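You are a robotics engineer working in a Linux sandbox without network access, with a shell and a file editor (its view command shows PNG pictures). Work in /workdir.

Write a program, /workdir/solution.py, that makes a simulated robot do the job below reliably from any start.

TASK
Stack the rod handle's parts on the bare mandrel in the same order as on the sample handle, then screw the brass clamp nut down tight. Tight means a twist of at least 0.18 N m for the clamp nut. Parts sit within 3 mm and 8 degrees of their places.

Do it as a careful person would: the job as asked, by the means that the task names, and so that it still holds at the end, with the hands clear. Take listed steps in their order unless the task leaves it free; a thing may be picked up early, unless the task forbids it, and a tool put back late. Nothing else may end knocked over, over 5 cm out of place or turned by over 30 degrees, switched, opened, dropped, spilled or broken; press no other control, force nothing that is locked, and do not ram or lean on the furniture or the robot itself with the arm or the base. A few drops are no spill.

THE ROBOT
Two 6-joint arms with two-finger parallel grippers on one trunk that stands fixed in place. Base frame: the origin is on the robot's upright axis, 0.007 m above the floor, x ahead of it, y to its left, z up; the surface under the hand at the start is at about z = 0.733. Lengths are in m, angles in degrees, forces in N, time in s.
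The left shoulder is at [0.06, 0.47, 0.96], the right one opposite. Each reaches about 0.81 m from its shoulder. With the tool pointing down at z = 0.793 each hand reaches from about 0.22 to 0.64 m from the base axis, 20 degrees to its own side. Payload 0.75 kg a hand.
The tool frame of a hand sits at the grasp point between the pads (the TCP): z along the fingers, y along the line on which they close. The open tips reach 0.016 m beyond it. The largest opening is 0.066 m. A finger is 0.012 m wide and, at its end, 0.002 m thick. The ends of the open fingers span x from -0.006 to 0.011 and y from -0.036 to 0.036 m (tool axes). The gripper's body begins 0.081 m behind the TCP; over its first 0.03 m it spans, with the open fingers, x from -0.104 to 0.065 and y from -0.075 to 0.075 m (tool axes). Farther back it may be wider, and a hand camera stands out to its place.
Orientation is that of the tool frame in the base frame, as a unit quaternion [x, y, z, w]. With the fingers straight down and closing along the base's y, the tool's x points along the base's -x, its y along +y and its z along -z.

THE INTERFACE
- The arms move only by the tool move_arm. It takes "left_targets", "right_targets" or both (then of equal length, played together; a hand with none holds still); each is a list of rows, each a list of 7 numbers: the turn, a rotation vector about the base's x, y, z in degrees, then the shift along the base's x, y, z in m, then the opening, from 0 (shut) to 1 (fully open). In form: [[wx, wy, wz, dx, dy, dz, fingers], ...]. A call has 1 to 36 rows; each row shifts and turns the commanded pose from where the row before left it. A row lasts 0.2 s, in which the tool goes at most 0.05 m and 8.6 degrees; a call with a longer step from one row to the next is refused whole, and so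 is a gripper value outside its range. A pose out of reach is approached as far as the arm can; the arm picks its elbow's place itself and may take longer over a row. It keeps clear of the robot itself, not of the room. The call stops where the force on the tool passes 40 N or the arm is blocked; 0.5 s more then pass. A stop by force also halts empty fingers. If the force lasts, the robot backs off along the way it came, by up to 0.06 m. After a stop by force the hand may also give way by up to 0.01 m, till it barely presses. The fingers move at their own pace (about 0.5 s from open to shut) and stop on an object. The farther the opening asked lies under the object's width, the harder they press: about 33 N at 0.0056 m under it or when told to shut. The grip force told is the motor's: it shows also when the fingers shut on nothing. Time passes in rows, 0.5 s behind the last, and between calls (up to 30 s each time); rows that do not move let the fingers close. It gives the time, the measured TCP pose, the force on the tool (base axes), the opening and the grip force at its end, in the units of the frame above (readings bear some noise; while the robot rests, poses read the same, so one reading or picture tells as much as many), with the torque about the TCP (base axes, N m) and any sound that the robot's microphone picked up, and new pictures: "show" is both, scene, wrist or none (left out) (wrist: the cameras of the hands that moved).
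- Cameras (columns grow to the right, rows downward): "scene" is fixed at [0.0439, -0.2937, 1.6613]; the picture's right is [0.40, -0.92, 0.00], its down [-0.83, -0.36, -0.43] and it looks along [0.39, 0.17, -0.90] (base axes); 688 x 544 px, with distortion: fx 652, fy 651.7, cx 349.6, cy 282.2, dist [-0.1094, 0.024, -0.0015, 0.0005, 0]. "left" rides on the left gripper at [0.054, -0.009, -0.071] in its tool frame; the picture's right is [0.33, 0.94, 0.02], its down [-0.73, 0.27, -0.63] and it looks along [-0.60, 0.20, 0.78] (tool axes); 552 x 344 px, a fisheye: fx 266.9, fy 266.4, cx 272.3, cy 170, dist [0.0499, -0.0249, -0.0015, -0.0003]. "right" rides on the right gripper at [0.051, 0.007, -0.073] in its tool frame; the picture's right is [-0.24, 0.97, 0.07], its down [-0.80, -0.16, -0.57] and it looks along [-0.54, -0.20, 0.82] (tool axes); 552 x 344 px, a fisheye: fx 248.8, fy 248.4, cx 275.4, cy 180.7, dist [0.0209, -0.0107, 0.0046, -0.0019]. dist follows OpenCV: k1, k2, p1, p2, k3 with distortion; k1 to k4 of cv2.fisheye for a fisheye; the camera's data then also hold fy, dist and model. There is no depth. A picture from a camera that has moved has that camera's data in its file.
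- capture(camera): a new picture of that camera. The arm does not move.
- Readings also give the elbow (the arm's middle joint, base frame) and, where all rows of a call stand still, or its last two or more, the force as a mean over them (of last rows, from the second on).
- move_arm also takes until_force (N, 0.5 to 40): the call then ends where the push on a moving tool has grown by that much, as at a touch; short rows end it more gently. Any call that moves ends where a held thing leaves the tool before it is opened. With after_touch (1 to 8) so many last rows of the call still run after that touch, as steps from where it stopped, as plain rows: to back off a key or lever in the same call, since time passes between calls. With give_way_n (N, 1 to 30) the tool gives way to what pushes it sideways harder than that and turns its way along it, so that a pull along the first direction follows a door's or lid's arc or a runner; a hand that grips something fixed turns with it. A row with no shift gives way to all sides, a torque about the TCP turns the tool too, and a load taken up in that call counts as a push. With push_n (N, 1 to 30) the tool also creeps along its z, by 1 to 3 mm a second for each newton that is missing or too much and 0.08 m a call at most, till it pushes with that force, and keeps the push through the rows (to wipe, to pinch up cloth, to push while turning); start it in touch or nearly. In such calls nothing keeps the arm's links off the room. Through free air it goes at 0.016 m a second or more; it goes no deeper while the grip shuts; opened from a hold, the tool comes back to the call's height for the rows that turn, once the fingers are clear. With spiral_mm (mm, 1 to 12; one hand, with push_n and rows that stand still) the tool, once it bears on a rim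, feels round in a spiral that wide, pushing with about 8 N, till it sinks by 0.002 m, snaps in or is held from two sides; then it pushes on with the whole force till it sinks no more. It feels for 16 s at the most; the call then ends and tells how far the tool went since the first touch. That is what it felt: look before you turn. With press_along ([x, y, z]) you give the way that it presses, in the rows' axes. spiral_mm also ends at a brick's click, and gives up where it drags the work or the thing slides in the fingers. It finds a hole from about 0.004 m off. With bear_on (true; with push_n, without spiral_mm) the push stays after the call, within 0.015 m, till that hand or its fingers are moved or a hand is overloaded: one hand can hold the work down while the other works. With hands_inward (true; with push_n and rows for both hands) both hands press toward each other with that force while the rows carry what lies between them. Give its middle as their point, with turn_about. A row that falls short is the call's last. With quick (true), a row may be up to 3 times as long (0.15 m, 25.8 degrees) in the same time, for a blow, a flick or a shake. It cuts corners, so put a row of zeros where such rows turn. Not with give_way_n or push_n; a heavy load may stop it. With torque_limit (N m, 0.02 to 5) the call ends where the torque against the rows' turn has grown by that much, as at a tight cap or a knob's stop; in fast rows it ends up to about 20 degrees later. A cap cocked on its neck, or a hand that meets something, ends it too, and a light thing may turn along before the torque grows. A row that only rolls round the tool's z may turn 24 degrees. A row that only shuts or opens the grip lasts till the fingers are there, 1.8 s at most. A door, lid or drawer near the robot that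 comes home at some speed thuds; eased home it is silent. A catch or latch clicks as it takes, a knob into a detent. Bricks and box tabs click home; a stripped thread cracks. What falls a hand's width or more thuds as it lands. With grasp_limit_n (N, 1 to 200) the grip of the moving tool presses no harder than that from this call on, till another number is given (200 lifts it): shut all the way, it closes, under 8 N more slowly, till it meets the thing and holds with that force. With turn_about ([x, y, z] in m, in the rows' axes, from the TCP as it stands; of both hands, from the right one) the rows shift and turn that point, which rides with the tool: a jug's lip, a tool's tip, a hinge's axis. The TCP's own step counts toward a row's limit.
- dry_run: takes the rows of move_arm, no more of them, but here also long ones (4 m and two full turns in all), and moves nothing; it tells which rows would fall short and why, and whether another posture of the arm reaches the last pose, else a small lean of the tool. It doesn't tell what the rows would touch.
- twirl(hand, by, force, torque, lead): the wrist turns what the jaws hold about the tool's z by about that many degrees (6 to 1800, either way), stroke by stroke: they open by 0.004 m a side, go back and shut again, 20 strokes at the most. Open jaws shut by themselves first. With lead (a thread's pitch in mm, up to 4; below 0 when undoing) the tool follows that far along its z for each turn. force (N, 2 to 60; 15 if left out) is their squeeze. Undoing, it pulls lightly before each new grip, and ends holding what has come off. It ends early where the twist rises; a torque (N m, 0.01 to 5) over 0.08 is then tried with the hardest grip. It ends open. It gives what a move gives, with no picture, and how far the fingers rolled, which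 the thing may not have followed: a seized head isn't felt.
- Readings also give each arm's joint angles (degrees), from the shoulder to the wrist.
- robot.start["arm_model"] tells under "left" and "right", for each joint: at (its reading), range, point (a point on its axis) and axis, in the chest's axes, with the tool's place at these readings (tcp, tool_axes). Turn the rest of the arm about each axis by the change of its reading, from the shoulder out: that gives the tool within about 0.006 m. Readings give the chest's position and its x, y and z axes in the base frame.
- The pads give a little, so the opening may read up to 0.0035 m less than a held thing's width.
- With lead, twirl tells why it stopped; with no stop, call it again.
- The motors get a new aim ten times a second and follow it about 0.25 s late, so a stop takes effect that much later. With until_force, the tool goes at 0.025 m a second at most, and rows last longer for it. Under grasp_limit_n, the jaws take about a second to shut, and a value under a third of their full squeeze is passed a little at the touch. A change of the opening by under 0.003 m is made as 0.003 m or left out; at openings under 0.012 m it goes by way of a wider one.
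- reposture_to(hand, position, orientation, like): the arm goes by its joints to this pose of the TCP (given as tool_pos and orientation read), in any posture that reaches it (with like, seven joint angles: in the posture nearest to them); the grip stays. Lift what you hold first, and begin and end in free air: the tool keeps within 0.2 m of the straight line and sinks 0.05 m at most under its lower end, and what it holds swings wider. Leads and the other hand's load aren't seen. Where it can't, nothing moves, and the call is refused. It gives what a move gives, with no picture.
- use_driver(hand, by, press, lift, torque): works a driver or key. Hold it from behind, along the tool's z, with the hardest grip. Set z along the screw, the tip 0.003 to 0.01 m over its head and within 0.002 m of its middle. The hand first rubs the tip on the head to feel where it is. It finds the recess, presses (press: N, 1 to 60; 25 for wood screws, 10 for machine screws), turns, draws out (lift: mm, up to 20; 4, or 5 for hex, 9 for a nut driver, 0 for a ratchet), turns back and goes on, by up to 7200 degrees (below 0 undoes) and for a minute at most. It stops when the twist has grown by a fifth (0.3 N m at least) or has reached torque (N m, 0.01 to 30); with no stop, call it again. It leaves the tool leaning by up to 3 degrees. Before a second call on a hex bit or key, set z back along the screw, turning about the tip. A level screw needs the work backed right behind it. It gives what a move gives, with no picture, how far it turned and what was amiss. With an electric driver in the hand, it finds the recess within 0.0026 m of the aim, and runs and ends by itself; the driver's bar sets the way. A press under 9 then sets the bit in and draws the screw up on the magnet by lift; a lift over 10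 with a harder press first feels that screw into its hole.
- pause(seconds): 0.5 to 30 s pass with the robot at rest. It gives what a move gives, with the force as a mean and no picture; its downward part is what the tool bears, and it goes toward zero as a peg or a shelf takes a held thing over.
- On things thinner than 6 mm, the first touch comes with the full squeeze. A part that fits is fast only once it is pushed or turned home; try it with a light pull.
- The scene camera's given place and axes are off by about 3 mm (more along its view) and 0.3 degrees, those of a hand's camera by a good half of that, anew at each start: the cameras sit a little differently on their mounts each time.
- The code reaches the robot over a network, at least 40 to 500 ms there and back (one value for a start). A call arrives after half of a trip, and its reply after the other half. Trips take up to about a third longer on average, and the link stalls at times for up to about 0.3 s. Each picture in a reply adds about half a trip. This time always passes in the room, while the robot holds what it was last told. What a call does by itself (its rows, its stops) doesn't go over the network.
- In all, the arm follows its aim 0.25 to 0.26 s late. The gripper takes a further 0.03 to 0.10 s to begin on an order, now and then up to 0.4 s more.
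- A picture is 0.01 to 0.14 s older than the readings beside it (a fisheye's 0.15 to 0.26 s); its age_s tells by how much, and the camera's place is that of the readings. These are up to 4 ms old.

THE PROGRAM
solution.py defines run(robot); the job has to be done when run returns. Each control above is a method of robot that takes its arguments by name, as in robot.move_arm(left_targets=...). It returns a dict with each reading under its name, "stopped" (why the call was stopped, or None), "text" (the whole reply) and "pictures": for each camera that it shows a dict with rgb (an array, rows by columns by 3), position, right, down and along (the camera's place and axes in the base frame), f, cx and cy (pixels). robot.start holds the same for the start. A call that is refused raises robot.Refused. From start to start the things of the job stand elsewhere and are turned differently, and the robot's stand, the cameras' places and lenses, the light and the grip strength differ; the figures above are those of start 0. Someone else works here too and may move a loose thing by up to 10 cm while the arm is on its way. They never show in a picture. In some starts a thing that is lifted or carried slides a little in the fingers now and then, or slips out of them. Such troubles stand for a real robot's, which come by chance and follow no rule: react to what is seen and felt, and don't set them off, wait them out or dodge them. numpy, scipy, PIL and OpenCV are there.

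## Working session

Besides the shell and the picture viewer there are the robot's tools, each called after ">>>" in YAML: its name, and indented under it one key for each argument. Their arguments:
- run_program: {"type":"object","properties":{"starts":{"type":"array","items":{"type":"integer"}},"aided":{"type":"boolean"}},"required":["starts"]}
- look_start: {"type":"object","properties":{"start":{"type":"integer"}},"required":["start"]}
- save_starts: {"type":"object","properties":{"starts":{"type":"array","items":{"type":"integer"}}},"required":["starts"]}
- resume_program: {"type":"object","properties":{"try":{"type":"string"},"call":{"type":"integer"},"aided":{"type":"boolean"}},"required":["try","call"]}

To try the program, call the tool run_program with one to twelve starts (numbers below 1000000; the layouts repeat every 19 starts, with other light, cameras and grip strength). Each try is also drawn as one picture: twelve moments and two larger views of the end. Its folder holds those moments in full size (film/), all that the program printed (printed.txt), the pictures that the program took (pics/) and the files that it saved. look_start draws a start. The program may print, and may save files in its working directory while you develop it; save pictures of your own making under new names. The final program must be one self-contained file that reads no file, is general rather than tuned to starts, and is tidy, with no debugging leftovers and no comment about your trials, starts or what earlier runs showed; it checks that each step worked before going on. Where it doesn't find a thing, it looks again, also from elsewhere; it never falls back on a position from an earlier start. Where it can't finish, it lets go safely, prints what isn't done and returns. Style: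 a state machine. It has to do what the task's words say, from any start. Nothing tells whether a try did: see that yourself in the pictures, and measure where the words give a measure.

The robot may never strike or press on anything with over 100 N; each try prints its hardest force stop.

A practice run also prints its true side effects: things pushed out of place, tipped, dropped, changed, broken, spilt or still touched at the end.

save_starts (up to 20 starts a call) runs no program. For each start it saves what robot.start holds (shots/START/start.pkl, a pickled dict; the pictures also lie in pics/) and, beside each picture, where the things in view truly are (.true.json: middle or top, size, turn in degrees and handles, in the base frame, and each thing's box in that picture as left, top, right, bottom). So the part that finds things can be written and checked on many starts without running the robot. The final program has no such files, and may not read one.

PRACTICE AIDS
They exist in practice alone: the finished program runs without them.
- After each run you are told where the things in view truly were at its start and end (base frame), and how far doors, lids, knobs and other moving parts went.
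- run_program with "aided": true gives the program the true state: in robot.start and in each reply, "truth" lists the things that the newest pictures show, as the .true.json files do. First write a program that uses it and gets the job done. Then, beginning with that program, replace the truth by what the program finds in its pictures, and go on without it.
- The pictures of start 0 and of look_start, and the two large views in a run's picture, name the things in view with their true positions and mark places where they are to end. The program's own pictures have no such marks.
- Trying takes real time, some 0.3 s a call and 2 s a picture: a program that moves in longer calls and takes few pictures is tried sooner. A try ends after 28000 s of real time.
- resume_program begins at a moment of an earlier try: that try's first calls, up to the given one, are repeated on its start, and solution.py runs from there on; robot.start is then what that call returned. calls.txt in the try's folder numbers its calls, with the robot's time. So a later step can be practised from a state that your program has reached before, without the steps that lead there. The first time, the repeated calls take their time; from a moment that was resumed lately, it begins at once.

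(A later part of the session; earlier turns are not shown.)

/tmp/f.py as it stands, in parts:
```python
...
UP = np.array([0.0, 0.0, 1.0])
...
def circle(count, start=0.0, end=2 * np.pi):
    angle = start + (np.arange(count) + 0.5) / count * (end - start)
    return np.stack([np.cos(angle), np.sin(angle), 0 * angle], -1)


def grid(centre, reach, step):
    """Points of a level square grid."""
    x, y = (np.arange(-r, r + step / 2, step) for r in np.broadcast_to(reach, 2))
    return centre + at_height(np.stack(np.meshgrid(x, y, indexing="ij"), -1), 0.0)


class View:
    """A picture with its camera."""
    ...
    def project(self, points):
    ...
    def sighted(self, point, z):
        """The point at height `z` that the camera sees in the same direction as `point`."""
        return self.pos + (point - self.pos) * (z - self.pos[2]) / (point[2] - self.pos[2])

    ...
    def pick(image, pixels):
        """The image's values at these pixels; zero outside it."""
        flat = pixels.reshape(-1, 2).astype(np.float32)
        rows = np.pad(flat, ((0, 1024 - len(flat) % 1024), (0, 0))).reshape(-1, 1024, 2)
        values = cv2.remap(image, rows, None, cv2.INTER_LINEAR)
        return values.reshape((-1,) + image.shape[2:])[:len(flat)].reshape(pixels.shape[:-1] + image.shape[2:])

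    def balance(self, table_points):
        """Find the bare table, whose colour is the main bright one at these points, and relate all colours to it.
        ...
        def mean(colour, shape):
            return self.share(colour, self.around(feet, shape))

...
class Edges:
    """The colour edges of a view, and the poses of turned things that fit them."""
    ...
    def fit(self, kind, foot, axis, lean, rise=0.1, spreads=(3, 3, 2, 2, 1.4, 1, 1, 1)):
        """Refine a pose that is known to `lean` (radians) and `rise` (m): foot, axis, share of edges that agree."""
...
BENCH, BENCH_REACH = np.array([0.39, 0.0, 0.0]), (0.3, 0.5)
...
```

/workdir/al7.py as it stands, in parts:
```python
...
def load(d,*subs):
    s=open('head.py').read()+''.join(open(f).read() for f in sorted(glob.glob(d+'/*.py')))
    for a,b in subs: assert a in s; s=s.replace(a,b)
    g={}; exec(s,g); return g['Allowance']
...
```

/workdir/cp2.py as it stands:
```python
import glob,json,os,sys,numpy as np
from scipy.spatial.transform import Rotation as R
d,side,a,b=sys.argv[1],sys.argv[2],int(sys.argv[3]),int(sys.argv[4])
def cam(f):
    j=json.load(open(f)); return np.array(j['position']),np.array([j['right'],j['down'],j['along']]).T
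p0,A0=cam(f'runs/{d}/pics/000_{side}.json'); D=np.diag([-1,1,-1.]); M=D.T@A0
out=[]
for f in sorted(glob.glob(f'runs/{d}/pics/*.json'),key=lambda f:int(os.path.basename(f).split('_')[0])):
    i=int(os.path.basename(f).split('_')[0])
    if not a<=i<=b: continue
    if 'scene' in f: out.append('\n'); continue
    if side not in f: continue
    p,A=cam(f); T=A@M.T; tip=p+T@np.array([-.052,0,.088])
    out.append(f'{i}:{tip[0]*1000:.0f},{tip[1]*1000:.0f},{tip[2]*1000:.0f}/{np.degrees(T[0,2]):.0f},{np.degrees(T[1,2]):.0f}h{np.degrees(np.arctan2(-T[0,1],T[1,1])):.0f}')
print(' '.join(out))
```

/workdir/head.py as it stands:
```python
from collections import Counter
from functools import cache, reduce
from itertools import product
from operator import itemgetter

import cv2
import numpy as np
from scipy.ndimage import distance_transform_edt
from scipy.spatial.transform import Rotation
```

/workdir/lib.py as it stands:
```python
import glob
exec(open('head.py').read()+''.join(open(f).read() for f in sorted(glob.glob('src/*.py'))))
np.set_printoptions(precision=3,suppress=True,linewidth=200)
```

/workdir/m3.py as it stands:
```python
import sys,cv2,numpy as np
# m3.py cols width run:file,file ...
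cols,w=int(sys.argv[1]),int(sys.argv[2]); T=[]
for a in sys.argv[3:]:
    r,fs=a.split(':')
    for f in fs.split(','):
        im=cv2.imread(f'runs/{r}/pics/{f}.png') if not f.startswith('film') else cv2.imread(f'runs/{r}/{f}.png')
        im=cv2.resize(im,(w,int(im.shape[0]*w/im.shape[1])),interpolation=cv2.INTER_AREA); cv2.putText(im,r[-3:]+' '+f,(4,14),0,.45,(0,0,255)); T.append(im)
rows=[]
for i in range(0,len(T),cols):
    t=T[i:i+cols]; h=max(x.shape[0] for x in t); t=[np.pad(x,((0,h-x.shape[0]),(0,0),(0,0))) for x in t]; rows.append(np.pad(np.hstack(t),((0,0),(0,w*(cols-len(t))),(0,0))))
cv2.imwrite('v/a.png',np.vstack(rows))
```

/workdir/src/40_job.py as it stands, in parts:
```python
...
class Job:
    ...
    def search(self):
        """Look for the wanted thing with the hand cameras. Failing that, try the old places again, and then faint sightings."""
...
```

View /workdir/v/a.png

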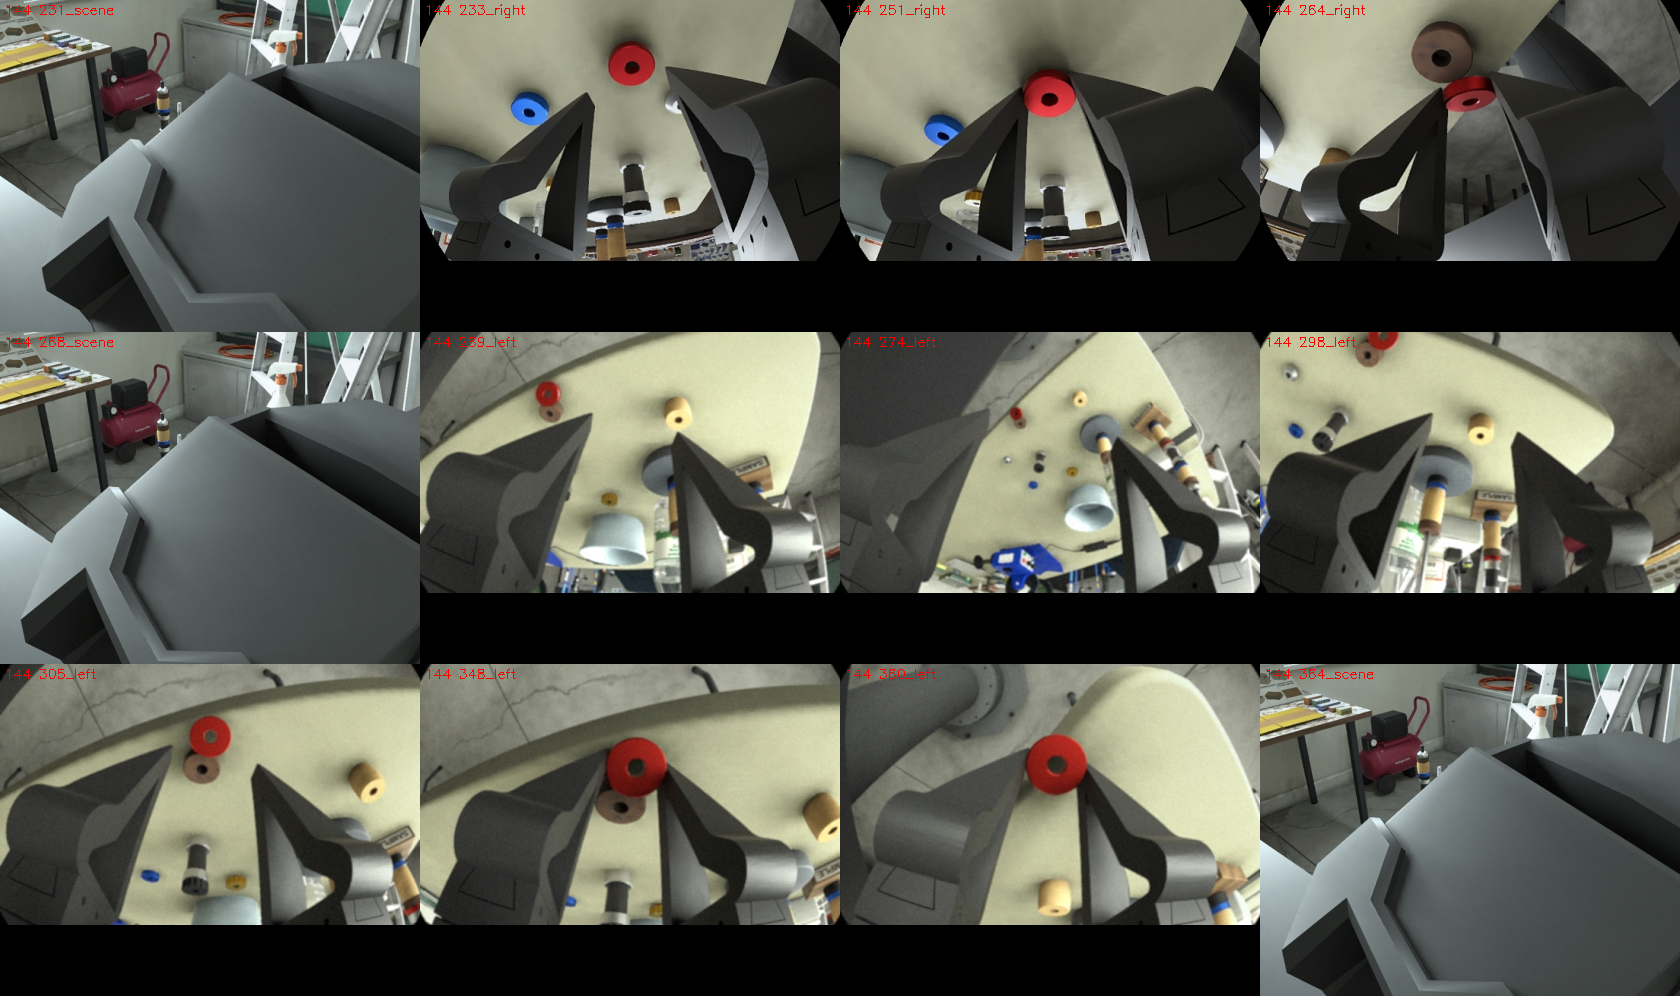

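```bash
cd /workdir && cat > sc2.py <<'E'
import glob,json,re,numpy as np
np.set_printoptions(precision=2,suppress=True)
C={}
for f in glob.glob('runs/*/pics/000_scene.json')+glob.glob('shots/*/pics/000_scene.json'):
    n=int(re.findall(r'(\d+)/pics',f)[0]); j=json.load(open(f)); C[n]=(np.array(j['position']),np.array(j['along']),j['f'])
if __name__=='__main__':
    print(len(C))
    for n in sorted(C,key=lambda n:C[n][0][2]): print(n,C[n][0],end='; ')
E
python sc2.py; cat src/30_room.py; sed -n 75,226p src/20_vision.py
```

```text
103
144 [-0.13 -0.47  1.32]; 135 [ 0.77 -0.69  1.35]; 139 [ 1.04 -0.37  1.35]; 61 [-0.1  -0.36  1.35]; 36 [ 1.04 -0.21  1.38]; 133 [ 0.72 -0.69  1.39]; 73 [-0.25 -0.36  1.43]; 11 [ 0.97 -0.22  1.43]; 41 [-0.27 -0.44  1.45]; 37 [ 0.84 -0.47  1.46]; 49 [ 0.92 -0.24  1.47]; 106 [ 0.89 -0.29  1.48]; 14 [ 0.83 -0.39  1.49]; 21 [ 0.76 -0.48  1.54]; 10 [ 0.88 -0.08  1.54]; 137 [ 0.79 -0.11  1.54]; 113 [ 0.85 -0.3   1.54]; 74 [ 0.88 -0.24  1.55]; 16 [ 0.69 -0.47  1.56]; 7 [ 0.8  -0.46  1.56]; 22 [ 1.14 -0.68  1.56]; 35 [ 0.79 -0.31  1.57]; 130 [-0.1  -0.29  1.59]; 117 [-0.21 -0.19  1.61]; 118 [ 0.62 -0.16  1.63]; 23 [ 0.56 -0.18  1.64]; 114 [ 0.82 -0.92  1.65]; 53 [ 0.08 -0.33  1.65]; 30 [ 0.61 -0.24  1.65]; 125 [ 0.6  -0.24  1.65]; 0 [ 0.04 -0.29  1.66]; 109 [ 0.63 -0.22  1.66]; 122 [ 0.13 -0.16  1.66]; 27 [ 0.53 -0.24  1.66]; 4 [ 0.53 -0.12  1.66]; 103 [ 0.46 -0.28  1.66]; 129 [ 0.18 -0.36  1.67]; 15 [ 0.11 -0.3   1.67]; 134 [ 0.75 -0.32  1.67]; 64 [ 0.62 -0.38  1.67]; 108 [ 0.04 -0.13  1.67]; 141 [ 0.45 -0.26  1.67]; 131 [ 0.61 -0.29  1.68]; 12 [ 0.11 -0.3   1.68]; 112 [ 0.61 -0.29  1.68]; 1 [ 0.7  -0.3   1.69]; 110 [ 0.21 -0.3   1.69]; 55 [ 0.59 -0.29  1.69]; 126 [ 0.52 -0.36  1.69]; 54 [ 0.09 -0.23  1.69]; 38 [ 0.14 -0.3   1.69]; 111 [ 0.11 -0.25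  1.69]; 105 [ 0.55 -0.32  1.69]; 8 [ 0.32 -0.18  1.69]; 127 [ 0.41 -0.27  1.69]; 9 [ 0.51 -0.26  1.7 ]; 57 [ 0.2  -0.32  1.7 ]; 128 [ 0.35 -0.23  1.7 ]; 24 [ 0.64 -0.29  1.7 ]; 115 [ 0.63 -0.36  1.7 ]; 124 [ 0.28 -0.39  1.7 ]; 28 [ 0.48 -0.25  1.7 ]; 17 [ 0.5  -0.3   1.71]; 138 [ 0.63 -0.27  1.71]; 101 [ 0.59 -0.34  1.71]; 107 [ 0.13 -0.19  1.71]; 20 [ 0.53 -0.41  1.71]; 2 [ 0.03 -0.26  1.71]; 104 [ 0.5  -0.18  1.71]; 100 [ 0.51 -0.34  1.72]; 116 [ 0.07 -0.29  1.72]; 58 [ 0.58 -0.31  1.72]; 143 [ 0.32 -0.34  1.72]; 145 [ 0.15 -0.15  1.72]; 5 [ 0.46 -0.33  1.72]; 120 [ 0.69 -0.21  1.72]; 59 [ 0.52 -0.27  1.72]; 18 [ 0.36 -0.35  1.72]; 50 [ 0.42 -0.28  1.73]; 31 [ 0.18 -0.16  1.73]; 63 [ 0.67 -0.17  1.73]; 119 [ 0.41 -0.32  1.73]; 132 [ 0.25 -0.27  1.75]; 44 [ 0.64 -0.15  1.75]; 136 [ 0.44 -0.24  1.77]; 3 [ 0.93 -0.65  1.8 ]; 34 [ 0.95 -0.47  1.81]; 102 [ 0.98 -0.48  1.87]; 33 [ 0.65 -0.37  1.99]; 47 [ 0.79 -0.27  1.99]; 140 [ 0.4  -0.59  2.  ]; 142 [ 0.74 -0.33  2.  ]; 26 [ 0.73 -0.46  2.  ]; 13 [ 0.54 -0.39  2.  ]; 71 [ 0.4  -0.43  2.01]; 32 [ 0.54 -0.38  2.01]; 19 [ 0.12 -0.42  2.03]; 123 [ 0.58 -0.36  2.03]; 25 [ 0.79 -0.25  2.03]; 121 [ 0.62 -0.46  2.03]; 6 [ 0.66 -0.31  2.06]; 29 [ 0.45 -0.4   2.06]; 68 [ 0.22 -0.61  2.34]; 

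# ---------------------------------------------------------------- free space

SHELF_FRONT, SHELF_TOP = 0.178, 0.836  # the robot's own shelf, which overhangs the table
BENCH, BENCH_REACH = np.array([0.39, 0.0, 0.0]), (0.3, 0.5)
CELL, LAYER = 0.004, 0.015


def hand_balls(opening):
    """Spheres (x, y, z, radius) in the tool frame that cover the hand; the first six are its fingertips."""
    half = opening * 500
    finger = [(0, 1, 10, 6), (1, 3, -2, 8), (2, 7, -18, 12), (2, 14, -38, 18), (0, 20, -62, 24)]
    balls = [(x, side * (half + y), z, r) for x, y, z, r in finger for side in (-1, 1)]
    balls += [(x, y, -92, 20) for x in (-12, 12) for y in (-58, -30, 30, 58)]
    balls += [(0, 0, -105, 34), (0, 0, -140, 36), (0, 0, -190, 42), (52, 0, -84, 17), (-93, 0, -118, 33), (-50, 0, -125, 26)]
    return np.array(balls) / 1000 - [0, 0, FINGERTIP, 0]


def comfortable(side, pos, axes):
    q = np.degrees(inverse(side, pos, axes))
    near = np.linalg.norm(pos - HAND * axes[..., 2] - SHOULDER[side], axis=-1) < REACH - 0.014
    return near & (q[..., 1] < 66) & (abs(q[..., 3]) < 75) & (q[..., 4] > 20) & (q[..., 4] < 117) & (abs(q[..., 5]) < 160)


def span(tilt):
    """About how far from its shoulder a hand with this tilt reaches on the table."""
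    return REACH - 0.014 + HAND * np.sin(np.radians(abs(tilt)))


def hull(mask):
    return cv2.fillConvexPoly(np.zeros_like(mask), cv2.convexHull(cv2.findNonZero(mask)), 1)


class Room:
    """What stands in the hand's way: known upright cylinders, and whatever else hides the table."""

    def __init__(self, view, table, posts):
        self.table = table
        self.posts = np.array(posts)  # x, y, radius, top
        self.cells = grid(BENCH + table * UP, BENCH_REACH, CELL)
        bare, pixels = view.bare.copy(), view.project(self.cells)
        to_thing, to_edge = (distance_transform_edt(view.pick(mask, pixels) > 0, CELL) for mask in (view.field, hull(view.field)))
        self.elbow_room = np.minimum(to_thing, 0.6 * to_edge)
        for x, y, radius, top in self.posts:
            view.cover(bare, np.array([x, y, table]), radius + 0.009, top - table)
        columns = self.cells[:, :, None] + np.arange(6)[:, None] * LAYER * UP
        solid = np.logical_and.accumulate(view.pick(bare, view.project(columns)) == 0, axis=2)
        solid[view.pick(hull(view.bare), pixels) == 0] = False
        self.clutter = distance_transform_edt(~np.pad(solid, ((0, 0), (0, 0), (0, 6))), (CELL, CELL, LAYER))

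    def safety(self, side, pos, axes, opening, target):
        """For tool poses: the gap to the known things other than `target`, and the gap to the clutter."""
        balls = hand_balls(opening)
        centres = pos[..., None, :] + balls[:, :3] @ np.swapaxes(axes, -1, -2)
        q = inverse(side, pos, axes)
        forearm = (rot(2, q[..., 0]) @ rot(1, q[..., 1] + q[..., 2] - np.pi / 2))[..., None, :, 0]
        wrist = (pos - HAND * axes[..., 2])[..., None, :]
        centres = np.concatenate([centres, wrist - forearm * np.arange(0.04, 0.25, 0.04)[:, None]], -2)
        radii = np.concatenate([balls[:, 3], np.full(6, 0.036)])
        posts = self.posts[(apart(self.posts, target) > 0.018) | (self.posts[:, 3] > self.table + 0.1)]
        beside = np.concatenate([apart(centres[..., None, :], posts) - posts[:, 2], centres[..., :1] - SHELF_FRONT], -1)
        over = centres[..., 2:] - np.append(posts[:, 3], SHELF_TOP)
        gap = np.hypot(np.maximum(beside, 0), np.maximum(over, 0)) + np.minimum(np.maximum(beside, over), 0)
        gap = gap.min(-1) - radii
        gap[..., :6] *= 2  # the fingertips are guided more closely than the rest
        index = np.round((centres - self.cells[0, 0]) / (CELL, CELL, LAYER)).astype(int)
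        index = np.clip(index, 0, np.array(self.clutter.shape) - 1)
        return gap.min(-1), (self.clutter[tuple(np.moveaxis(index, -1, 0))] - radii).min(-1)

    def grasp(self, side, foot, opening, tilts, short=0.0, tried=(), along=UP):
        """The best way for this hand to bring its fingertips to `foot`, or `short` of it: (merit, gap, heading, tilt).

        Unless `along` is upright, the hand has to head that way.
        """
        ways = [(bearing(side, foot) + swing, tilt) for swing in range(-150, 151, 6) for tilt in tilts]
        axes = np.array([attitude(*way) for way in ways])
        ahead = towards(np.array(ways)[:, 0])
        pos = foot - short * ahead
        gap, loose = self.safety(side, pos, axes, opening, foot)
        swing, tilt = (np.array(ways) - [bearing(side, foot), 0]).T
        merit = np.minimum(gap, 0.03) + np.minimum(gap, 0) + 0.5 * (np.clip(loose, -0.02, 0.03) - 0.03) - 2e-5 * abs(swing) - 1.5e-4 * abs(tilt - tilts[0])
        merit -= 0.004 * (tilt < 0)
        for place, way in tried:
            merit -= 0.012 * (apart(place, foot) < 0.02) * np.exp(-2 * ((axes - attitude(*way)) ** 2).sum((1, 2)))
        merit[~comfortable(side, pos, axes) | (ahead @ along < 0.997 * np.hypot(*along[:2]))] = -1
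        best = merit.argmax()
        return merit[best], gap[best], *ways[best]

    def free_spot(self, giver, taker, opening, giver_tilt, taker_tilt, wanted=0.05):
        """The place that suits both hands best, if possible with the `wanted` room round it: (merit, place, the giver's way)."""
        spots, room = self.cells[::3, ::3].reshape(-1, 3), self.elbow_room[::3, ::3].ravel()
        far = apart(spots, SHOULDER[taker])
        appeal = 0.5 * np.minimum(room, wanted) + 3 * np.minimum(room - 0.025, 0) - 0.05 * np.maximum(abs(spots[:, 1]) - 0.15, 0)
        appeal -= 0.01 * far + 0.7 * np.maximum(far + 0.02 - span(taker_tilt), 0)  # the part may come to stand a little farther off
        appeal -= (room < 0.018) | (apart(spots, SHOULDER[giver]) > span(giver_tilt))
        best = -np.inf, None, None
        for i in np.argsort(-appeal):
            if appeal[i] + 0.02 <= best[0]:
                break
            giving, _, *way = self.grasp(giver, spots[i], opening, [giver_tilt])
            taking = max(self.grasp(taker, spots[i], opening, [taker_tilt])[0], -0.03)
            best = max(best, (appeal[i] + min(giving, taking, 0.02) + min(giving, 0), spots[i], way), key=first)
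        return best
class View:
    """A picture with its camera."""

    def __init__(self, picture):
        self.data = picture
        self.pos = np.array(picture["position"])
        self.axes = np.array([picture["right"], picture["down"], picture["along"]]).T
        self.rgb = np.asarray(picture["rgb"], np.float32)
        self.tones, self.bare, self.field, self.grey, self.maps = None, None, None, None, {}

    def swing(self, rotation, pivot):
        """Correct the camera's pose by a rotation about `pivot`."""
        self.pos, self.axes = pivot + rotation @ (self.pos - pivot), rotation @ self.axes
        return self

    def project(self, points):
        x, y, z = np.moveaxis((points - self.pos) @ self.axes, -1, 0)
        k = self.data["dist"]
        if self.data["model"] == "fisheye":
            r = np.hypot(x, y) + 1e-12
            t = np.arctan2(r, z)
            gain = t * (1 + t**2 * np.polyval(k[::-1], np.minimum(t**2, 2.0))) / r
            a, b = x * gain, y * gain
        else:
            x, y = x / z, y / z
            r2 = x * x + y * y
            gain = 1 + r2 * (k[0] + r2 * (k[1] + r2 * k[4]))
            a = x * gain + 2 * k[2] * x * y + k[3] * (r2 + 2 * x * x)
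            b = y * gain + 2 * k[3] * x * y + k[2] * (r2 + 2 * y * y)
        return np.stack([self.data["f"] * a + self.data["cx"], self.data["fy"] * b + self.data["cy"]], -1)

    def sighted(self, point, z):
        """The point at height `z` that the camera sees in the same direction as `point`."""
        return self.pos + (point - self.pos) * (z - self.pos[2]) / (point[2] - self.pos[2])

    @staticmethod
    def pick(image, pixels):
        """The image's values at these pixels; zero outside it."""
        flat = pixels.reshape(-1, 2).astype(np.float32)
        rows = np.pad(flat, ((0, 1024 - len(flat) % 1024), (0, 0))).reshape(-1, 1024, 2)
        values = cv2.remap(image, rows, None, cv2.INTER_LINEAR)
        return values.reshape((-1,) + image.shape[2:])[:len(flat)].reshape(pixels.shape[:-1] + image.shape[2:])

    def balance(self, table_points):
        """Find the bare table, whose colour is the main bright one at these points, and relate all colours to it.

        The field is the one piece of it that has most of the points. Other pieces may be floor of the same colour.
        """
        r, g, b = np.moveaxis(np.log(cv2.GaussianBlur(self.rgb, (0, 0), 0.8) + 12), -1, 0)
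        tones = np.stack([(r + g + b) / 3, r - g, b - g], -1)
        seen = self.pick(cv2.blur(tones, (3, 3)), self.project(table_points)).reshape(-1, 3)
        seen = seen[seen[:, 0] > np.percentile(seen[seen[:, 0] > 0, 0], 90) - 0.35]
        seen = seen[::len(seen) // 600 + 1]
        alike = np.linalg.norm(seen[:, None, 1:] - seen[:, 1:], axis=-1) < 0.03
        tones = tones - np.median(seen[alike[alike.sum(1).argmax()]], 0)
        slope = np.hypot(*np.gradient(cv2.GaussianBlur(tones, (0, 0), 0.8), axis=(0, 1))).max(-1)
        plain = (slope < 0.022) & (np.hypot(tones[..., 1], tones[..., 2]) < 0.11) & (tones[..., 0] > -0.7)
        count, regions = cv2.connectedComponents(cv2.erode(plain.astype(np.uint8), None), connectivity=4)
        size = np.bincount(regions.ravel())
        light, red, blue = (np.bincount(regions.ravel(), tones[..., i].ravel()) / size for i in range(3))
        bare = ((np.arange(count) > 0) & (size > 400) & (light > -0.3) & (np.hypot(red, blue) < 0.055))[regions].astype(np.float32)
        for width in (301, 91):
            tones -= cv2.blur(bare[..., None] * tones, (width, width)) / (cv2.blur(bare, (width, width)) + 0.02)[..., None]
        main = 1 + np.bincount(self.pick(bare * np.float32(regions), self.project(table_points).round()).astype(int).ravel(), minlength=2)[1:].argmax()
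        self.tones, (self.bare, self.field) = tones, (cv2.dilate(np.uint8(mask), None, iterations=2) for mask in (bare, regions == main))
        self.grey = np.median(tones[(tones[..., 0] < -0.45) & (g > 3.5)], 0) * np.float32([0, 1, 1])

    def density(self, colour):
        mean, spread = np.float32(COLOURS[colour])
        return np.exp(-0.5 * (((self.tones - mean - self.grey * (colour != "table")) / spread) ** 2).sum(-1))

    def share(self, colour, points):
        """How well the picture has this colour at a set of points, from 0 to 1. Points outside it count little."""
        if colour not in self.maps:
            own = self.density(colour)
            rival = sum(self.density(other) for other in RIVALS.get(colour, ()))
            rival = rival + (colour != "table") * 3 * self.density("table")
            self.maps[colour] = np.stack([own / (own + rival + np.float32(0.02)), np.ones_like(own)], -1)
        share, seen = np.moveaxis(self.pick(self.maps[colour], self.project(points)).mean(-2), -1, 0)
        return share / (0.1 + 0.9 * seen)

    def around(self, feet, shape):
        """`shape` placed on each foot, turned so that its x points to the camera."""
        x = unit(at_height(self.pos - feet, 0.0) + 1e-9)[..., None, :]
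        return feet[..., None, :] + shape[:, :1] * x + shape[:, 1:2] * np.cross(UP, x) + shape[:, 2:] * UP

    def cover(self, mask, foot, radius, height):
        """Mark an upright cylinder's pixels in `mask`."""
        rims = np.concatenate([foot + circle(16) * radius + z * UP for z in (0, height)])
        cv2.fillConvexPoly(mask, cv2.convexHull(self.project(rims).round().astype(np.int32)), 1)

    def likeness(self, kind, feet, scale):
        """How well an upright thing of this kind standing at each of `feet` explains the picture."""
        z, r = outline(kind, scale)
        colours = [point[2] for point in OUTLINES[kind]]
        distance = np.linalg.norm(self.pos - feet, axis=-1)
        steep, slant = (self.pos[2] - feet[:, 2]) / distance, apart(self.pos, feet) / distance
        blur = max(0.0025, 2.2 * distance.mean() / self.data["f"])
        before, behind = circle(6, -1.5, 1.5), circle(6, 1.64, 4.64)

        def mean(colour, shape):
            return self.share(colour, self.around(feet, shape))

        def light(shape):
            return self.pick(np.ascontiguousarray(self.tones[..., 0]), self.project(self.around(feet, shape)))

        if kind == "socket":  # a dark plug on a bright box
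            plug, box = (np.concatenate([before * k + z[0] * UP, behind * k + z[-1] * UP]) for k in (0.75 * r[0], 1.7 * r[0]))
            bright = np.sort(light(box))[:, 2:6].mean(-1)
            contrast = bright - np.maximum(np.percentile(light(plug), 85, axis=-1), -0.7)
            return np.tanh(2 * contrast) * np.sqrt(mean("black", plug)) * (1 - 0.5 * mean("table", box))
        face = np.concatenate([circle(10) * (BORE + (r[-1] - BORE) * k) for k in (0.4, 0.7)]) + z[-1] * UP
        area = steep * np.pi * r[-1] ** 2
        inside = area * mean(colours[-1], face)
        deep = np.array([blur / max(steep.mean(), 0.5), blur, 0])
        spill = [mean(colours[0], before * (r[0] + deep) + z[0] * UP),
                 mean(colours[-1], behind * (r.max() + deep) + z[-1] * UP)]
        for i in range(len(z) - 1):
            at = (np.arange(4) + 0.5) / 4
            zs, rs = z[i] + at * (z[i + 1] - z[i]), r[i] + at * (r[i + 1] - r[i])
            band = (r[i] + r[i + 1]) * (slant * (z[i + 1] - z[i]) + np.pi * steep * max(r[i] - r[i + 1] - 0.002, 0))
            inside = inside + band * mean(colours[i], np.concatenate([circle(4, -1.1, 1.1) * b + a * UP for a, b in zip(zs, rs)]))
            area = area + band
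        score = inside / area * (1 - np.mean(spill, 0)) * (1 - 0.3 * np.max(spill, 0))
        if kind != "bottle":
            ground = np.concatenate([before * (r[0] + 2 * deep), behind * (r.max() + 2 * deep) + z[-1] * UP])
            score = score * np.clip(0.3 + 1.1 * mean("table", ground), 0, 1)
        if kind != "stand":
            hole, top = light(circle(4) * BORE * 0.4 + z[-1] * UP).mean(-1), light(face).mean(-1)
            if colours[-1] in ("cork", "silver"):
                score = score * np.clip(0.35 + 2 * (top - hole), 0.2, 1)
            elif colours[-1] == "black":
                score = score * np.clip(0.85 + 2 * (top - hole), 0.4, 1)
            elif kind == "bottle":
                score = score * np.clip(1.2 - 3 * (top - hole), 0.2, 1)
        return score

    def search(self, kind, feet, scale, least=0.3):
        """Places among `feet` where this kind of thing seems to stand, best first, with their scores."""
        feet = feet.reshape(-1, 3)
        z, r = outline(kind, scale)
        feet = feet[self.share(OUTLINES[kind][-1][2], feet[:, None] + circle(3) * 0.72 * r[-1] + z[-1] * UP) > 0.25]
        if not len(feet):
            return []
        score, found = self.likeness(kind, feet, scale), []
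        while score.max() > least and len(found) < 6:
            best = score.argmax()
            near = apart(feet, feet[best]) < 1.5 * r.max()
            weight = np.maximum(score - 0.93 * score[best], 0) * near
            found.append((float(score[best]), weight @ feet / weight.sum()))
            score = score * ~near
        return found
```

```bash
cd /workdir && python cp2.py 058_start139 left 130 420 | cut -c1-420; python cp2.py 058_start139 right 130 420 | grep : | cut -c1-300; python cp2.py 058_start139 left 660 700
```

```text
143:497,225,968/-6,-0h-28 145:492,228,1044/-1,-3h-28 
 148:421,57,853/-4,-1h-163 150:412,63,770/-4,-1h-163 162:415,60,741/-4,-0h-164 163:415,60,741/-5,-0h-164 165:489,228,1046/2,-4h-28 177:495,226,970/-3,-2h-28 180:489,229,1046/2,-5h-28 
 
 249:412,57,826/-18,-27h-120 250:377,4,822/-18,-27h-120 259:373,3,754/-17,-27h-120 260:373,3,754/-17,-27h-120 262:602,73,1026/25,-20h-36 278:507,-45,745/19,-17h-36 
 
 319:356,30,830/24,-15h-29 320:420,17,810/23,-15h-29 328:419,10,745/24,-15h-29 329:419,10,745/24,-15h-29 331:600,74,1025/24,-21h-35 349:510,-49,745/19,-21h-42 

 183:447,-110,858/-2,2h53 184:443,-110,819/-2,2h53 197:444,-110,741/-3,1h54 225:447,-109,741/-2,1h54 226:446,-108,741/-2,2h54 243:379,-4,745/-5,-0h157 
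 283:492,-29,851/4,8h45 284:495,-23,835/4,8h45 285:491,-29,854/4,9h45 286:493,-19,818/4,8h45 297:497,-21,744/4,8h45 298:497,-21,744/5,8h45 314:388,23,746/-5,11h97 
 355:490,-65,830/-5,29h93 356:492,-34,840/-5,29h93 357:490,-65,830/-5,29h93 358:490,-19,824/-5,29h93 368:486,-23,752/-4,29h93 378:492,-18,752/-3,30h93 415:492,-22,751/-3,30h92 416:491,-22,752/-3,29h92

 687:260,479,1072/1,-5h-4 
 696:254,496,1069/1,-5h-5 
```

```bash
cd /workdir && python cp2.py 058_start139 left 416 560 | grep : | cut -c1-420; python cp2.py 058_start139 right 416 560 | grep : | cut -c1-300; ls runs/058_start139/pics/*scene.png | xargs -n1 basename | cut -c1-3 | tr '\n' ' '; python cp2.py 058_start139 left 0 40; python m3.py 2 688 058_start139:$(ls runs/058_start139/pics/*scene.png | xargs -n1 basename | sed 's/.png//' | awk 'NR==2||/^24/' | paste -sd,)
```

```text
 435:423,11,853/-2,-1h9 436:425,21,819/-2,-1h9 445:422,21,740/-3,-1h9 446:423,22,739/-2,-1h9 448:490,231,1045/3,-4h-28 464:493,226,961/-2,-1h-28 466:489,229,1046/3,-4h-28 
 507:392,-2,855/-2,-1h-24 508:392,7,774/-2,-1h-24 520:392,2,740/-3,-1h-24 521:395,5,740/-3,-1h-23 523:421,259,1047/3,-4h-29 536:400,63,740/-3,-0h-157 
 541:402,38,851/2,-3h-20 542:411,39,794/2,-3h-20 543:395,46,854/3,-3h-20 544:414,43,774/2,-2h-20 554:415,38,741/2,-3h-20 555:416,37,741/3,-3h-20 557:424,258,1049/8,-8h-29
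416:491,-22,752/-3,29h92 430:403,35,752/-10,28h103 
 469:451,-28,854/-2,1h-41 470:450,-34,781/-2,1h-41 483:449,-32,740/-3,-0h-41 484:449,-31,740/-3,-0h-41 502:378,-1,741/-4,-1h151 
000 004 008 023 029 064 147 182 248 282 318 354 434 468 506 540 574 620 686 695 700 707 712 721 0:460,352,1002/0,0h0 
 
 5:232,129,1064/-0,-1h-61 
 9:436,257,1037/6,-4h-28 11:425,239,1035/6,-4h-31 12:446,277,1035/6,-3h-25 13:487,229,1044/3,-4h-28 15:475,208,1041/2,-4h-31 16:499,250,1041/2,-4h-25 17:491,228,1044/3,-4h-28 20:495,223,981/-2,-2h-28 
 24:312,298,934/19,-15h-32 26:307,310,914/22,-16h-30 
```

View /workdir/v/a.png

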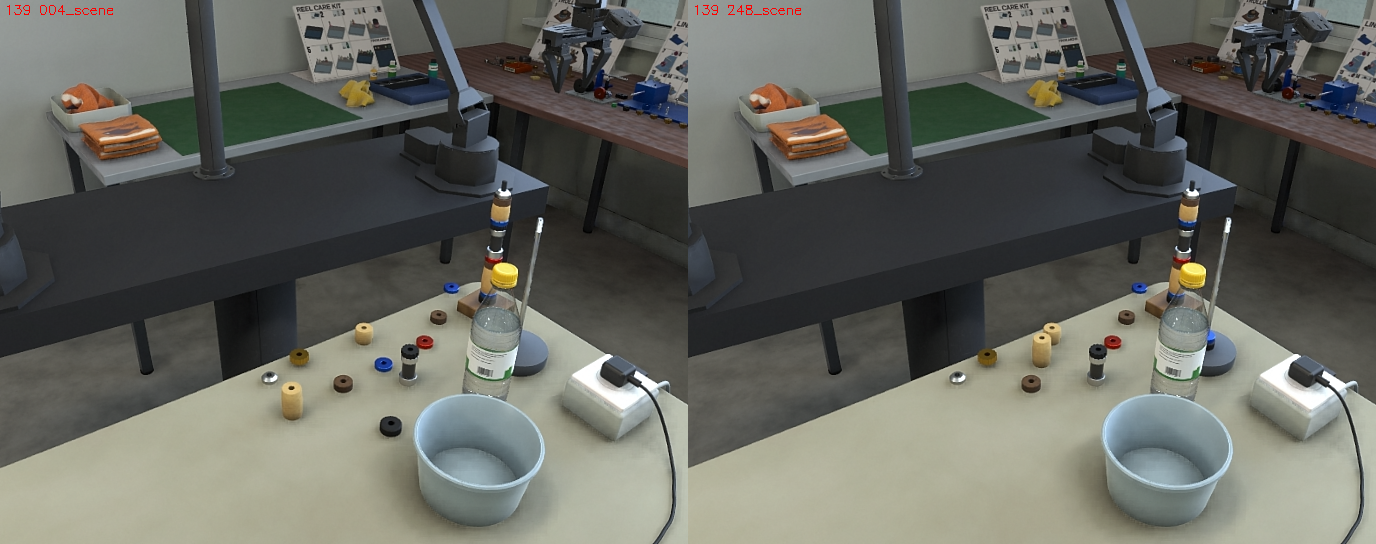

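```bash
cd /workdir && export OMP_NUM_THREADS=1; python cp2.py 058_start139 left 558 730 | cut -c1-520; python cp2.py 058_start139 right 558 730 | grep : | cut -c1-300; awk 'NR>630{printf "%s:%.1f%s ",$1,$2-t,($4=="capture"?"C":"")} {t=$2}' runs/058_start139/calls.txt; cat > sd2.py <<'E'
from lib import *
import json,sys,os,re
def pic(f):
    j=json.load(open(f[:-3]+'json')); j['rgb']=cv2.imread(f)[...,::-1]; return j
def options(f,table):
    v=View(pic(f)); v.balance(grid(BENCH+table*UP,(0.15,0.25),0.01)); feet=grid(BENCH+table*UP,BENCH_REACH,0.002); e=Edges(v,0.955); O=[]
    for score,foot in v.search('stand',feet[::2,::2],0.955,0.15):
        foot,_,agree=e.fit('stand',foot,UP,lean=1e-3,spreads=(4,3,2,2,1,1)); O.append((round(score+agree-abs(foot[2]-table)/0.2,2),*np.round(v.sighted(foot,table)[:2]*1000).tolist()))
    return v,sorted([tuple(map(float,o)) for o in O],reverse=True)
if __name__=='__main__':
    for f in sorted(glob.glob('runs/058_start139/pics/*scene.png'))[1:20]:
        v,O=options(f,0.742); print(f[-13:-10],O,v.pick(v.bare,v.project([.497,.237,.742]+circle(24)*0.035+0.017*UP)).mean())
E
python sd2.py
```

```text
570:354,133,743/-8,-3h-156 
 575:320,159,819/37,11h18 576:383,197,800/37,11h17 577:324,174,818/37,11h17 578:386,202,786/36,12h17 584:388,193,753/38,12h18 585:387,193,753/38,12h18 587:690,-33,1024/44,-36h-38 603:441,-97,759/-0,-42h-86 
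 
 687:260,479,1072/1,-5h-4 
 696:254,496,1069/1,-5h-5 
 701:257,488,1068/1,-5h-1 
 
 713:260,477,1067/1,-5h-7 
 722:259,479,1066/0,-5h-4
 621:465,-83,853/-2,1h-10 622:446,-75,797/-2,1h-10 623:444,-81,852/-2,1h-10 624:444,-78,779/-2,1h-11 636:442,-81,740/-3,1h-10 664:447,-77,741/-2,2h-10 665:448,-77,741/-2,2h-10 682:381,-2,741/-4,-1h157 
631:0.9 632:1.0 633:1.2 634:1.4 635:1.4 636:7.6 637:0.0C 638:3.8 639:0.8 640:0.8 641:0.7 642:0.8 643:0.8 644:0.8 645:0.7 646:0.1C 647:3.8 648:0.9 649:0.7 650:0.8 651:0.1C 652:3.8 653:0.8 654:0.8 655:0.7 656:0.8 657:0.8 658:0.0C 659:3.9 660:0.7 661:0.8 662:0.8 663:0.0C 664:4.0 665:0.8 666:0.8 667:0.7 668:0.8 669:0.8 670:0.7 671:0.8 672:0.1C 673:3.9 674:0.8 675:0.8 676:0.8 677:0.7 678:0.8 679:0.8 680:0.8 681:0.7 682:0.8 683:0.8 684:0.8 685:0.7 686:0.8 687:0.8 688:0.7 689:0.8 690:0.8 691:0.7 004 [(0.79, 508.0, 233.0), (0.56, 599.0, 88.0), (0.51, 688.0, -14.0), (0.46, 634.0, 326.0), (0.45, 435.0, 257.0), (0.36, 666.0, 95.0)] 0.0
008 [(0.95, 507.0, 231.0), (0.54, 689.0, -15.0), (0.52, 599.0, 88.0), (0.48, 634.0, 326.0), (0.46, 435.0, 257.0), (0.37, 666.0, 96.0)] 0.0
023 [(0.94, 506.0, 231.0), (0.55, 599.0, 88.0), (0.53, 686.0, -15.0), (0.45, 634.0, 326.0), (0.45, 435.0, 257.0), (0.35, 666.0, 95.0)] 0.0
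029 [(0.83, 508.0, 233.0), (0.54, 599.0, 88.0), (0.49, 687.0, -13.0), (0.46, 435.0, 257.0), (0.44, 634.0, 326.0), (0.37, 666.0, 95.0)] 0.0
064 [(0.94, 507.0, 231.0), (0.57, 599.0, 88.0), (0.49, 687.0, -13.0), (0.48, 634.0, 326.0), (0.44, 434.0, 257.0), (0.33, 666.0, 95.0)] 0.0
147 [(0.96, 506.0, 231.0), (0.56, 599.0, 88.0), (0.47, 634.0, 326.0), (0.43, 684.0, -15.0), (0.4, 434.0, 256.0), (0.36, 666.0, 95.0)] 0.0
182 [(0.56, 685.0, -14.0), (0.54, 599.0, 88.0), (0.52, 515.0, 238.0), (0.45, 634.0, 326.0), (0.42, 435.0, 257.0), (0.36, 666.0, 95.0)] 0.0
248 [(0.52, 515.0, 238.0), (0.51, 599.0, 88.0), (0.48, 686.0, -13.0), (0.46, 634.0, 326.0), (0.4, 435.0, 256.0), (0.36, 666.0, 95.0)] 0.0
282 [(0.55, 599.0, 88.0), (0.51, 688.0, -15.0), (0.48, 515.0, 237.0), (0.44, 634.0, 326.0), (0.41, 665.0, 96.0), (0.4, 435.0, 257.0)] 0.0
318 [(0.55, 689.0, -16.0), (0.55, 599.0, 88.0), (0.49, 518.0, 241.0), (0.46, 634.0, 326.0), (0.4, 434.0, 257.0), (0.36, 666.0, 96.0)] 0.0
354 [(0.58, 689.0, -14.0), (0.55, 599.0, 88.0), (0.53, 515.0, 238.0), (0.43, 634.0, 326.0), (0.4, 434.0, 257.0), (0.34, 666.0, 95.0)] 0.0
434 [(0.56, 686.0, -15.0), (0.55, 599.0, 88.0), (0.49, 514.0, 237.0), (0.46, 634.0, 326.0), (0.38, 666.0, 97.0), (0.37, 434.0, 256.0)] 0.0
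468 [(0.56, 685.0, -15.0), (0.54, 439.0, 261.0), (0.48, 634.0, 326.0), (0.41, 615.0, 99.0), (0.36, 666.0, 95.0), (0.07, 532.0, 246.0)] 0.0
506 [(0.58, 621.0, 97.0), (0.57, 439.0, 261.0), (0.48, 634.0, 326.0), (0.46, 687.0, -13.0), (0.38, 666.0, 96.0), (-0.03, 531.0, 245.0)] 0.0
540 [(0.62, 685.0, -14.0), (0.58, 622.0, 98.0), (0.58, 439.0, 261.0), (0.45, 634.0, 326.0), (0.38, 666.0, 97.0), (0.03, 531.0, 247.0)] 0.0
574 [(0.58, 439.0, 261.0), (0.53, 687.0, -14.0), (0.46, 634.0, 326.0), (0.42, 614.0, 99.0), (0.35, 666.0, 95.0), (0.13, 533.0, 245.0)] 0.0
620 [(0.59, 439.0, 261.0), (0.51, 686.0, -16.0), (0.47, 634.0, 326.0), (0.42, 613.0, 99.0), (0.35, 666.0, 95.0), (0.12, 534.0, 245.0)] 0.0
686 [(0.6, 439.0, 261.0), (0.47, 688.0, -13.0), (0.44, 634.0, 326.0), (0.41, 616.0, 100.0), (0.36, 666.0, 95.0), (-0.06, 528.0, 243.0)] 0.0
695 [(0.59, 439.0, 261.0), (0.5, 688.0, -14.0), (0.45, 634.0, 326.0), (0.42, 614.0, 99.0), (0.37, 666.0, 95.0), (0.01, 531.0, 245.0)] 0.0
```

```bash
cd /workdir && export OMP_NUM_THREADS=1; python cp2.py 058_start142 left 25 1100 | grep : | cut -c1-330 | head -24; cat > sd3.py <<'E'
from sd2 import *
for d in sorted(glob.glob('runs/05[48]*')):
    F=sorted(glob.glob(d+'/pics/*scene.png'),key=lambda f:int(os.path.basename(f).split('_')[0]))
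    try: print(d[-3:],[[o[0] for o in options(f,0.738)[1][:2]] for f in (F[1],F[len(F)//3],F[-2])],end='; ')
    except Exception as e: print(d,e)
E
python sd3.py; grep -l "stand is not where" runs/0[45]*/printed.txt
```

```text
26:400,263,920/24,-15h-29 
 30:471,82,851/11,-17h-53 32:477,69,792/10,-16h-53 43:474,70,754/13,-19h-54 44:474,70,754/13,-19h-54 63:404,16,753/16,12h42 
 70:408,39,864/4,3h61 72:411,24,787/4,4h62 84:409,22,751/4,3h62 86:408,22,751/4,3h62 88:311,154,1045/5,-8h-48 102:322,152,991/-1,-4h-48 103:312,156,1045/2,-8h-49 118:316,150,981/-1,-4h-48 120:310,154,1046/2,-8h-49 
 124:309,0,865/-1,-1h-36 125:315,-14,775/-1,-0h-36 145:313,-12,749/-0,-1h-36 146:312,-12,749/-0,-1h-36 149:315,152,1044/2,-3h-48 162:319,146,978/-2,2h-49 164:314,152,1041/1,-2h-48 
 202:362,4,865/5,-2h-13 203:366,-5,824/4,-2h-13 214:361,-2,751/5,-4h-13 241:365,-4,752/6,-4h-13 242:366,-5,752/6,-5h-13 245:317,149,1045/6,-11h-49 251:323,144,990/3,-6h-49 252:316,151,1043/6,-9h-49 261:321,146,988/3,-6h-48 262:315,152,1043/6,-9h-48 278:320,146,974/4,-6h-48 280:316,152,1047/7,-9h-49 
 283:430,124,865/-1,-1h-71 284:430,117,787/-1,-1h-71 294:431,121,748/0,-2h-71 321:431,117,749/1,-2h-71 322:432,116,749/1,-3h-71 324:315,152,1043/4,-5h-48 336:318,147,980/-1,-2h-48 339:313,153,1045/3,-8h-49 
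 385:358,24,864/-1,-1h-66 386:361,16,774/-2,-0h-66 400:361,16,749/-0,-2h-66 401:362,15,749/-0,-2h-66 404:314,155,1044/2,-4h-49 412:317,148,989/-2,-0h-48 413:312,156,1045/2,-4h-48 425:318,147,980/-2,0h-48 428:314,154,1045/-0,-4h-49 
 466:384,30,862/2,5h71 467:387,19,832/2,5h71 476:387,24,751/3,3h71 502:385,20,753/4,2h71 503:385,20,753/4,2h71 505:316,151,1046/4,-9h-49 519:319,146,973/2,-6h-49 522:316,153,1044/5,-10h-49 
 559:342,26,864/-1,-1h-61 560:346,13,776/-1,-1h-61 576:347,13,749/-0,-1h-61 605:342,14,749/-1,-1h-61 606:342,13,749/-1,-1h-61 608:313,154,1044/2,-4h-49 620:319,148,979/-3,1h-48 622:313,153,1044/-1,-2h-48 
 625:517,188,888/21,4h-168 626:520,188,890/22,4h-168 
 631:514,149,852/18,6h20 632:529,136,801/18,6h20 642:528,137,753/20,5h20 643:528,138,753/20,5h20 658:366,-14,754/14,-15h-44 
 664:398,11,862/2,4h71 665:398,-1,798/2,5h71 675:398,-2,751/3,3h71 676:398,-2,751/3,3h71 678:315,156,1045/5,-9h-49 685:320,145,990/2,-4h-48 686:315,154,1045/5,-7h-48 701:319,146,976/1,-3h-48 703:316,155,1046/5,-7h-49 715:315,154,1043/4,-7h-48 738:316,154,1044/5,-7h-48 
 774:358,26,862/-1,-0h-90 775:359,15,787/-2,0h-91 787:355,17,749/-1,-1h-90 813:357,15,749/-0,-2h-90 814:357,14,749/-0,-2h-90 816:314,157,1044/3,-4h-48 830:317,147,980/-1,-1h-48 832:315,157,1042/3,-5h-48 849:314,155,1043/3,-5h-48 
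 883:394,22,862/2,5h71 884:398,3,782/1,5h71 900:399,3,750/3,5h71 927:394,5,750/2,5h71 928:395,4,750/2,5h71 930:316,156,1044/7,-8h-48 942:318,147,980/3,-5h-48 944:316,156,1044/6,-10h-49 
 981:394,21,861/0,5h83 982:398,8,785/0,6h83 995:395,10,750/1,5h83 996:396,10,750/2,5h83 998:315,154,1042/6,-9h-48 1010:320,145,982/4,-6h-49 1012:315,154,1043/6,-10h-49 
 1015:314,155,1043/3,-5h-48 1017:319,174,993/-1,-0h-138 1018:349,145,992/-0,-1h41 1019:319,144,992/-1,-2h-48 1021:351,148,984/-0,-1h41 1024:350,147,982/-0,-1h41 1025:349,147,981/-0,-0h41 1029:349,147,979/-0,-0h41 1031:348,147,980/-1,-0h41 1035:348,146,979/-0,-0h41 1039:348,146,979/-1,-0h41 1044:348,146,979/-1,-0h41 1048:348,147,
122 [[1.72, 0.32], [1.69, 0.37], [1.49, 0.34]]; 123 [[1.6, 0.4], [1.29, 0.69], [1.27, 0.61]]; 124 [[1.75, 0.4], [1.67, 0.41], [1.48, 0.42]]; 125 [[1.72, 0.22], [1.42, 0.22], [1.39, 0.15]]; 126 [[1.86, 0.33], [1.6, 0.34], [1.58, 0.32]]; 127 [[1.62, -0.01], [1.62, 0.14], [1.36, 0.23]]; 128 [[1.81, 0.51], [1.82, 0.51], [1.71, 0.31]]; 129 [[1.84, 0.25], [1.76, 0.42], [1.61, 0.67]]; 130 [[1.75, 0.52], [1.67, 0.56], [1.56, 0.54]]; 131 [[1.77, 0.47], [1.76, 0.3], [1.58, 0.45]]; 132 [[1.65, 0.68], [1.56, 0.64], [1.29, 0.72]]; 133 [[1.72, 0.09], [1.72, 0.37], [1.55, 0.31]]; 134 [[1.7, 0.48], [1.66, 0.47], [1.4, 0.25]]; 135 [[1.62, 0.76], [1.51, 0.54], [1.57, 0.7]]; 136 [[1.77, 0.36], [1.73, 0.36], [1.51, 0.36]]; 137 [[1.57, 0.29], [1.5, 0.28], [1.36, 0.16]]; 138 [[1.72, 0.41], [1.62, 0.24], [1.41, 0.43]]; 139 [[0.86, 0.58], [0.56, 0.54], [0.6, 0.51]]; 140 [[1.8, 0.37], [1.79, 0.41], [1.51, 0.41]]; 141 [[1.78, 0.39], [1.71, 0.45], [1.47, 0.23]]; 142 [[1.46, 0.38], [1.34, 0.3], [1.29, 0.36]]; 143 [[1.72, 0.59], [1.48, 0.57], [1.34, 0.53]]; 144 [[0.27, 0.23], [0.26, 0.25], [0.52, 0.47]]; 145 [[1.84, 0.34], [1.84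, 0.34], [1.63, 0.27]]; runs/043_start49/printed.txt
runs/043_start54/printed.txt
runs/045_start109/printed.txt
runs/049_start111/printed.txt
runs/049_start115/printed.txt
runs/049_start121/printed.txt
runs/058_start139/printed.txt
```

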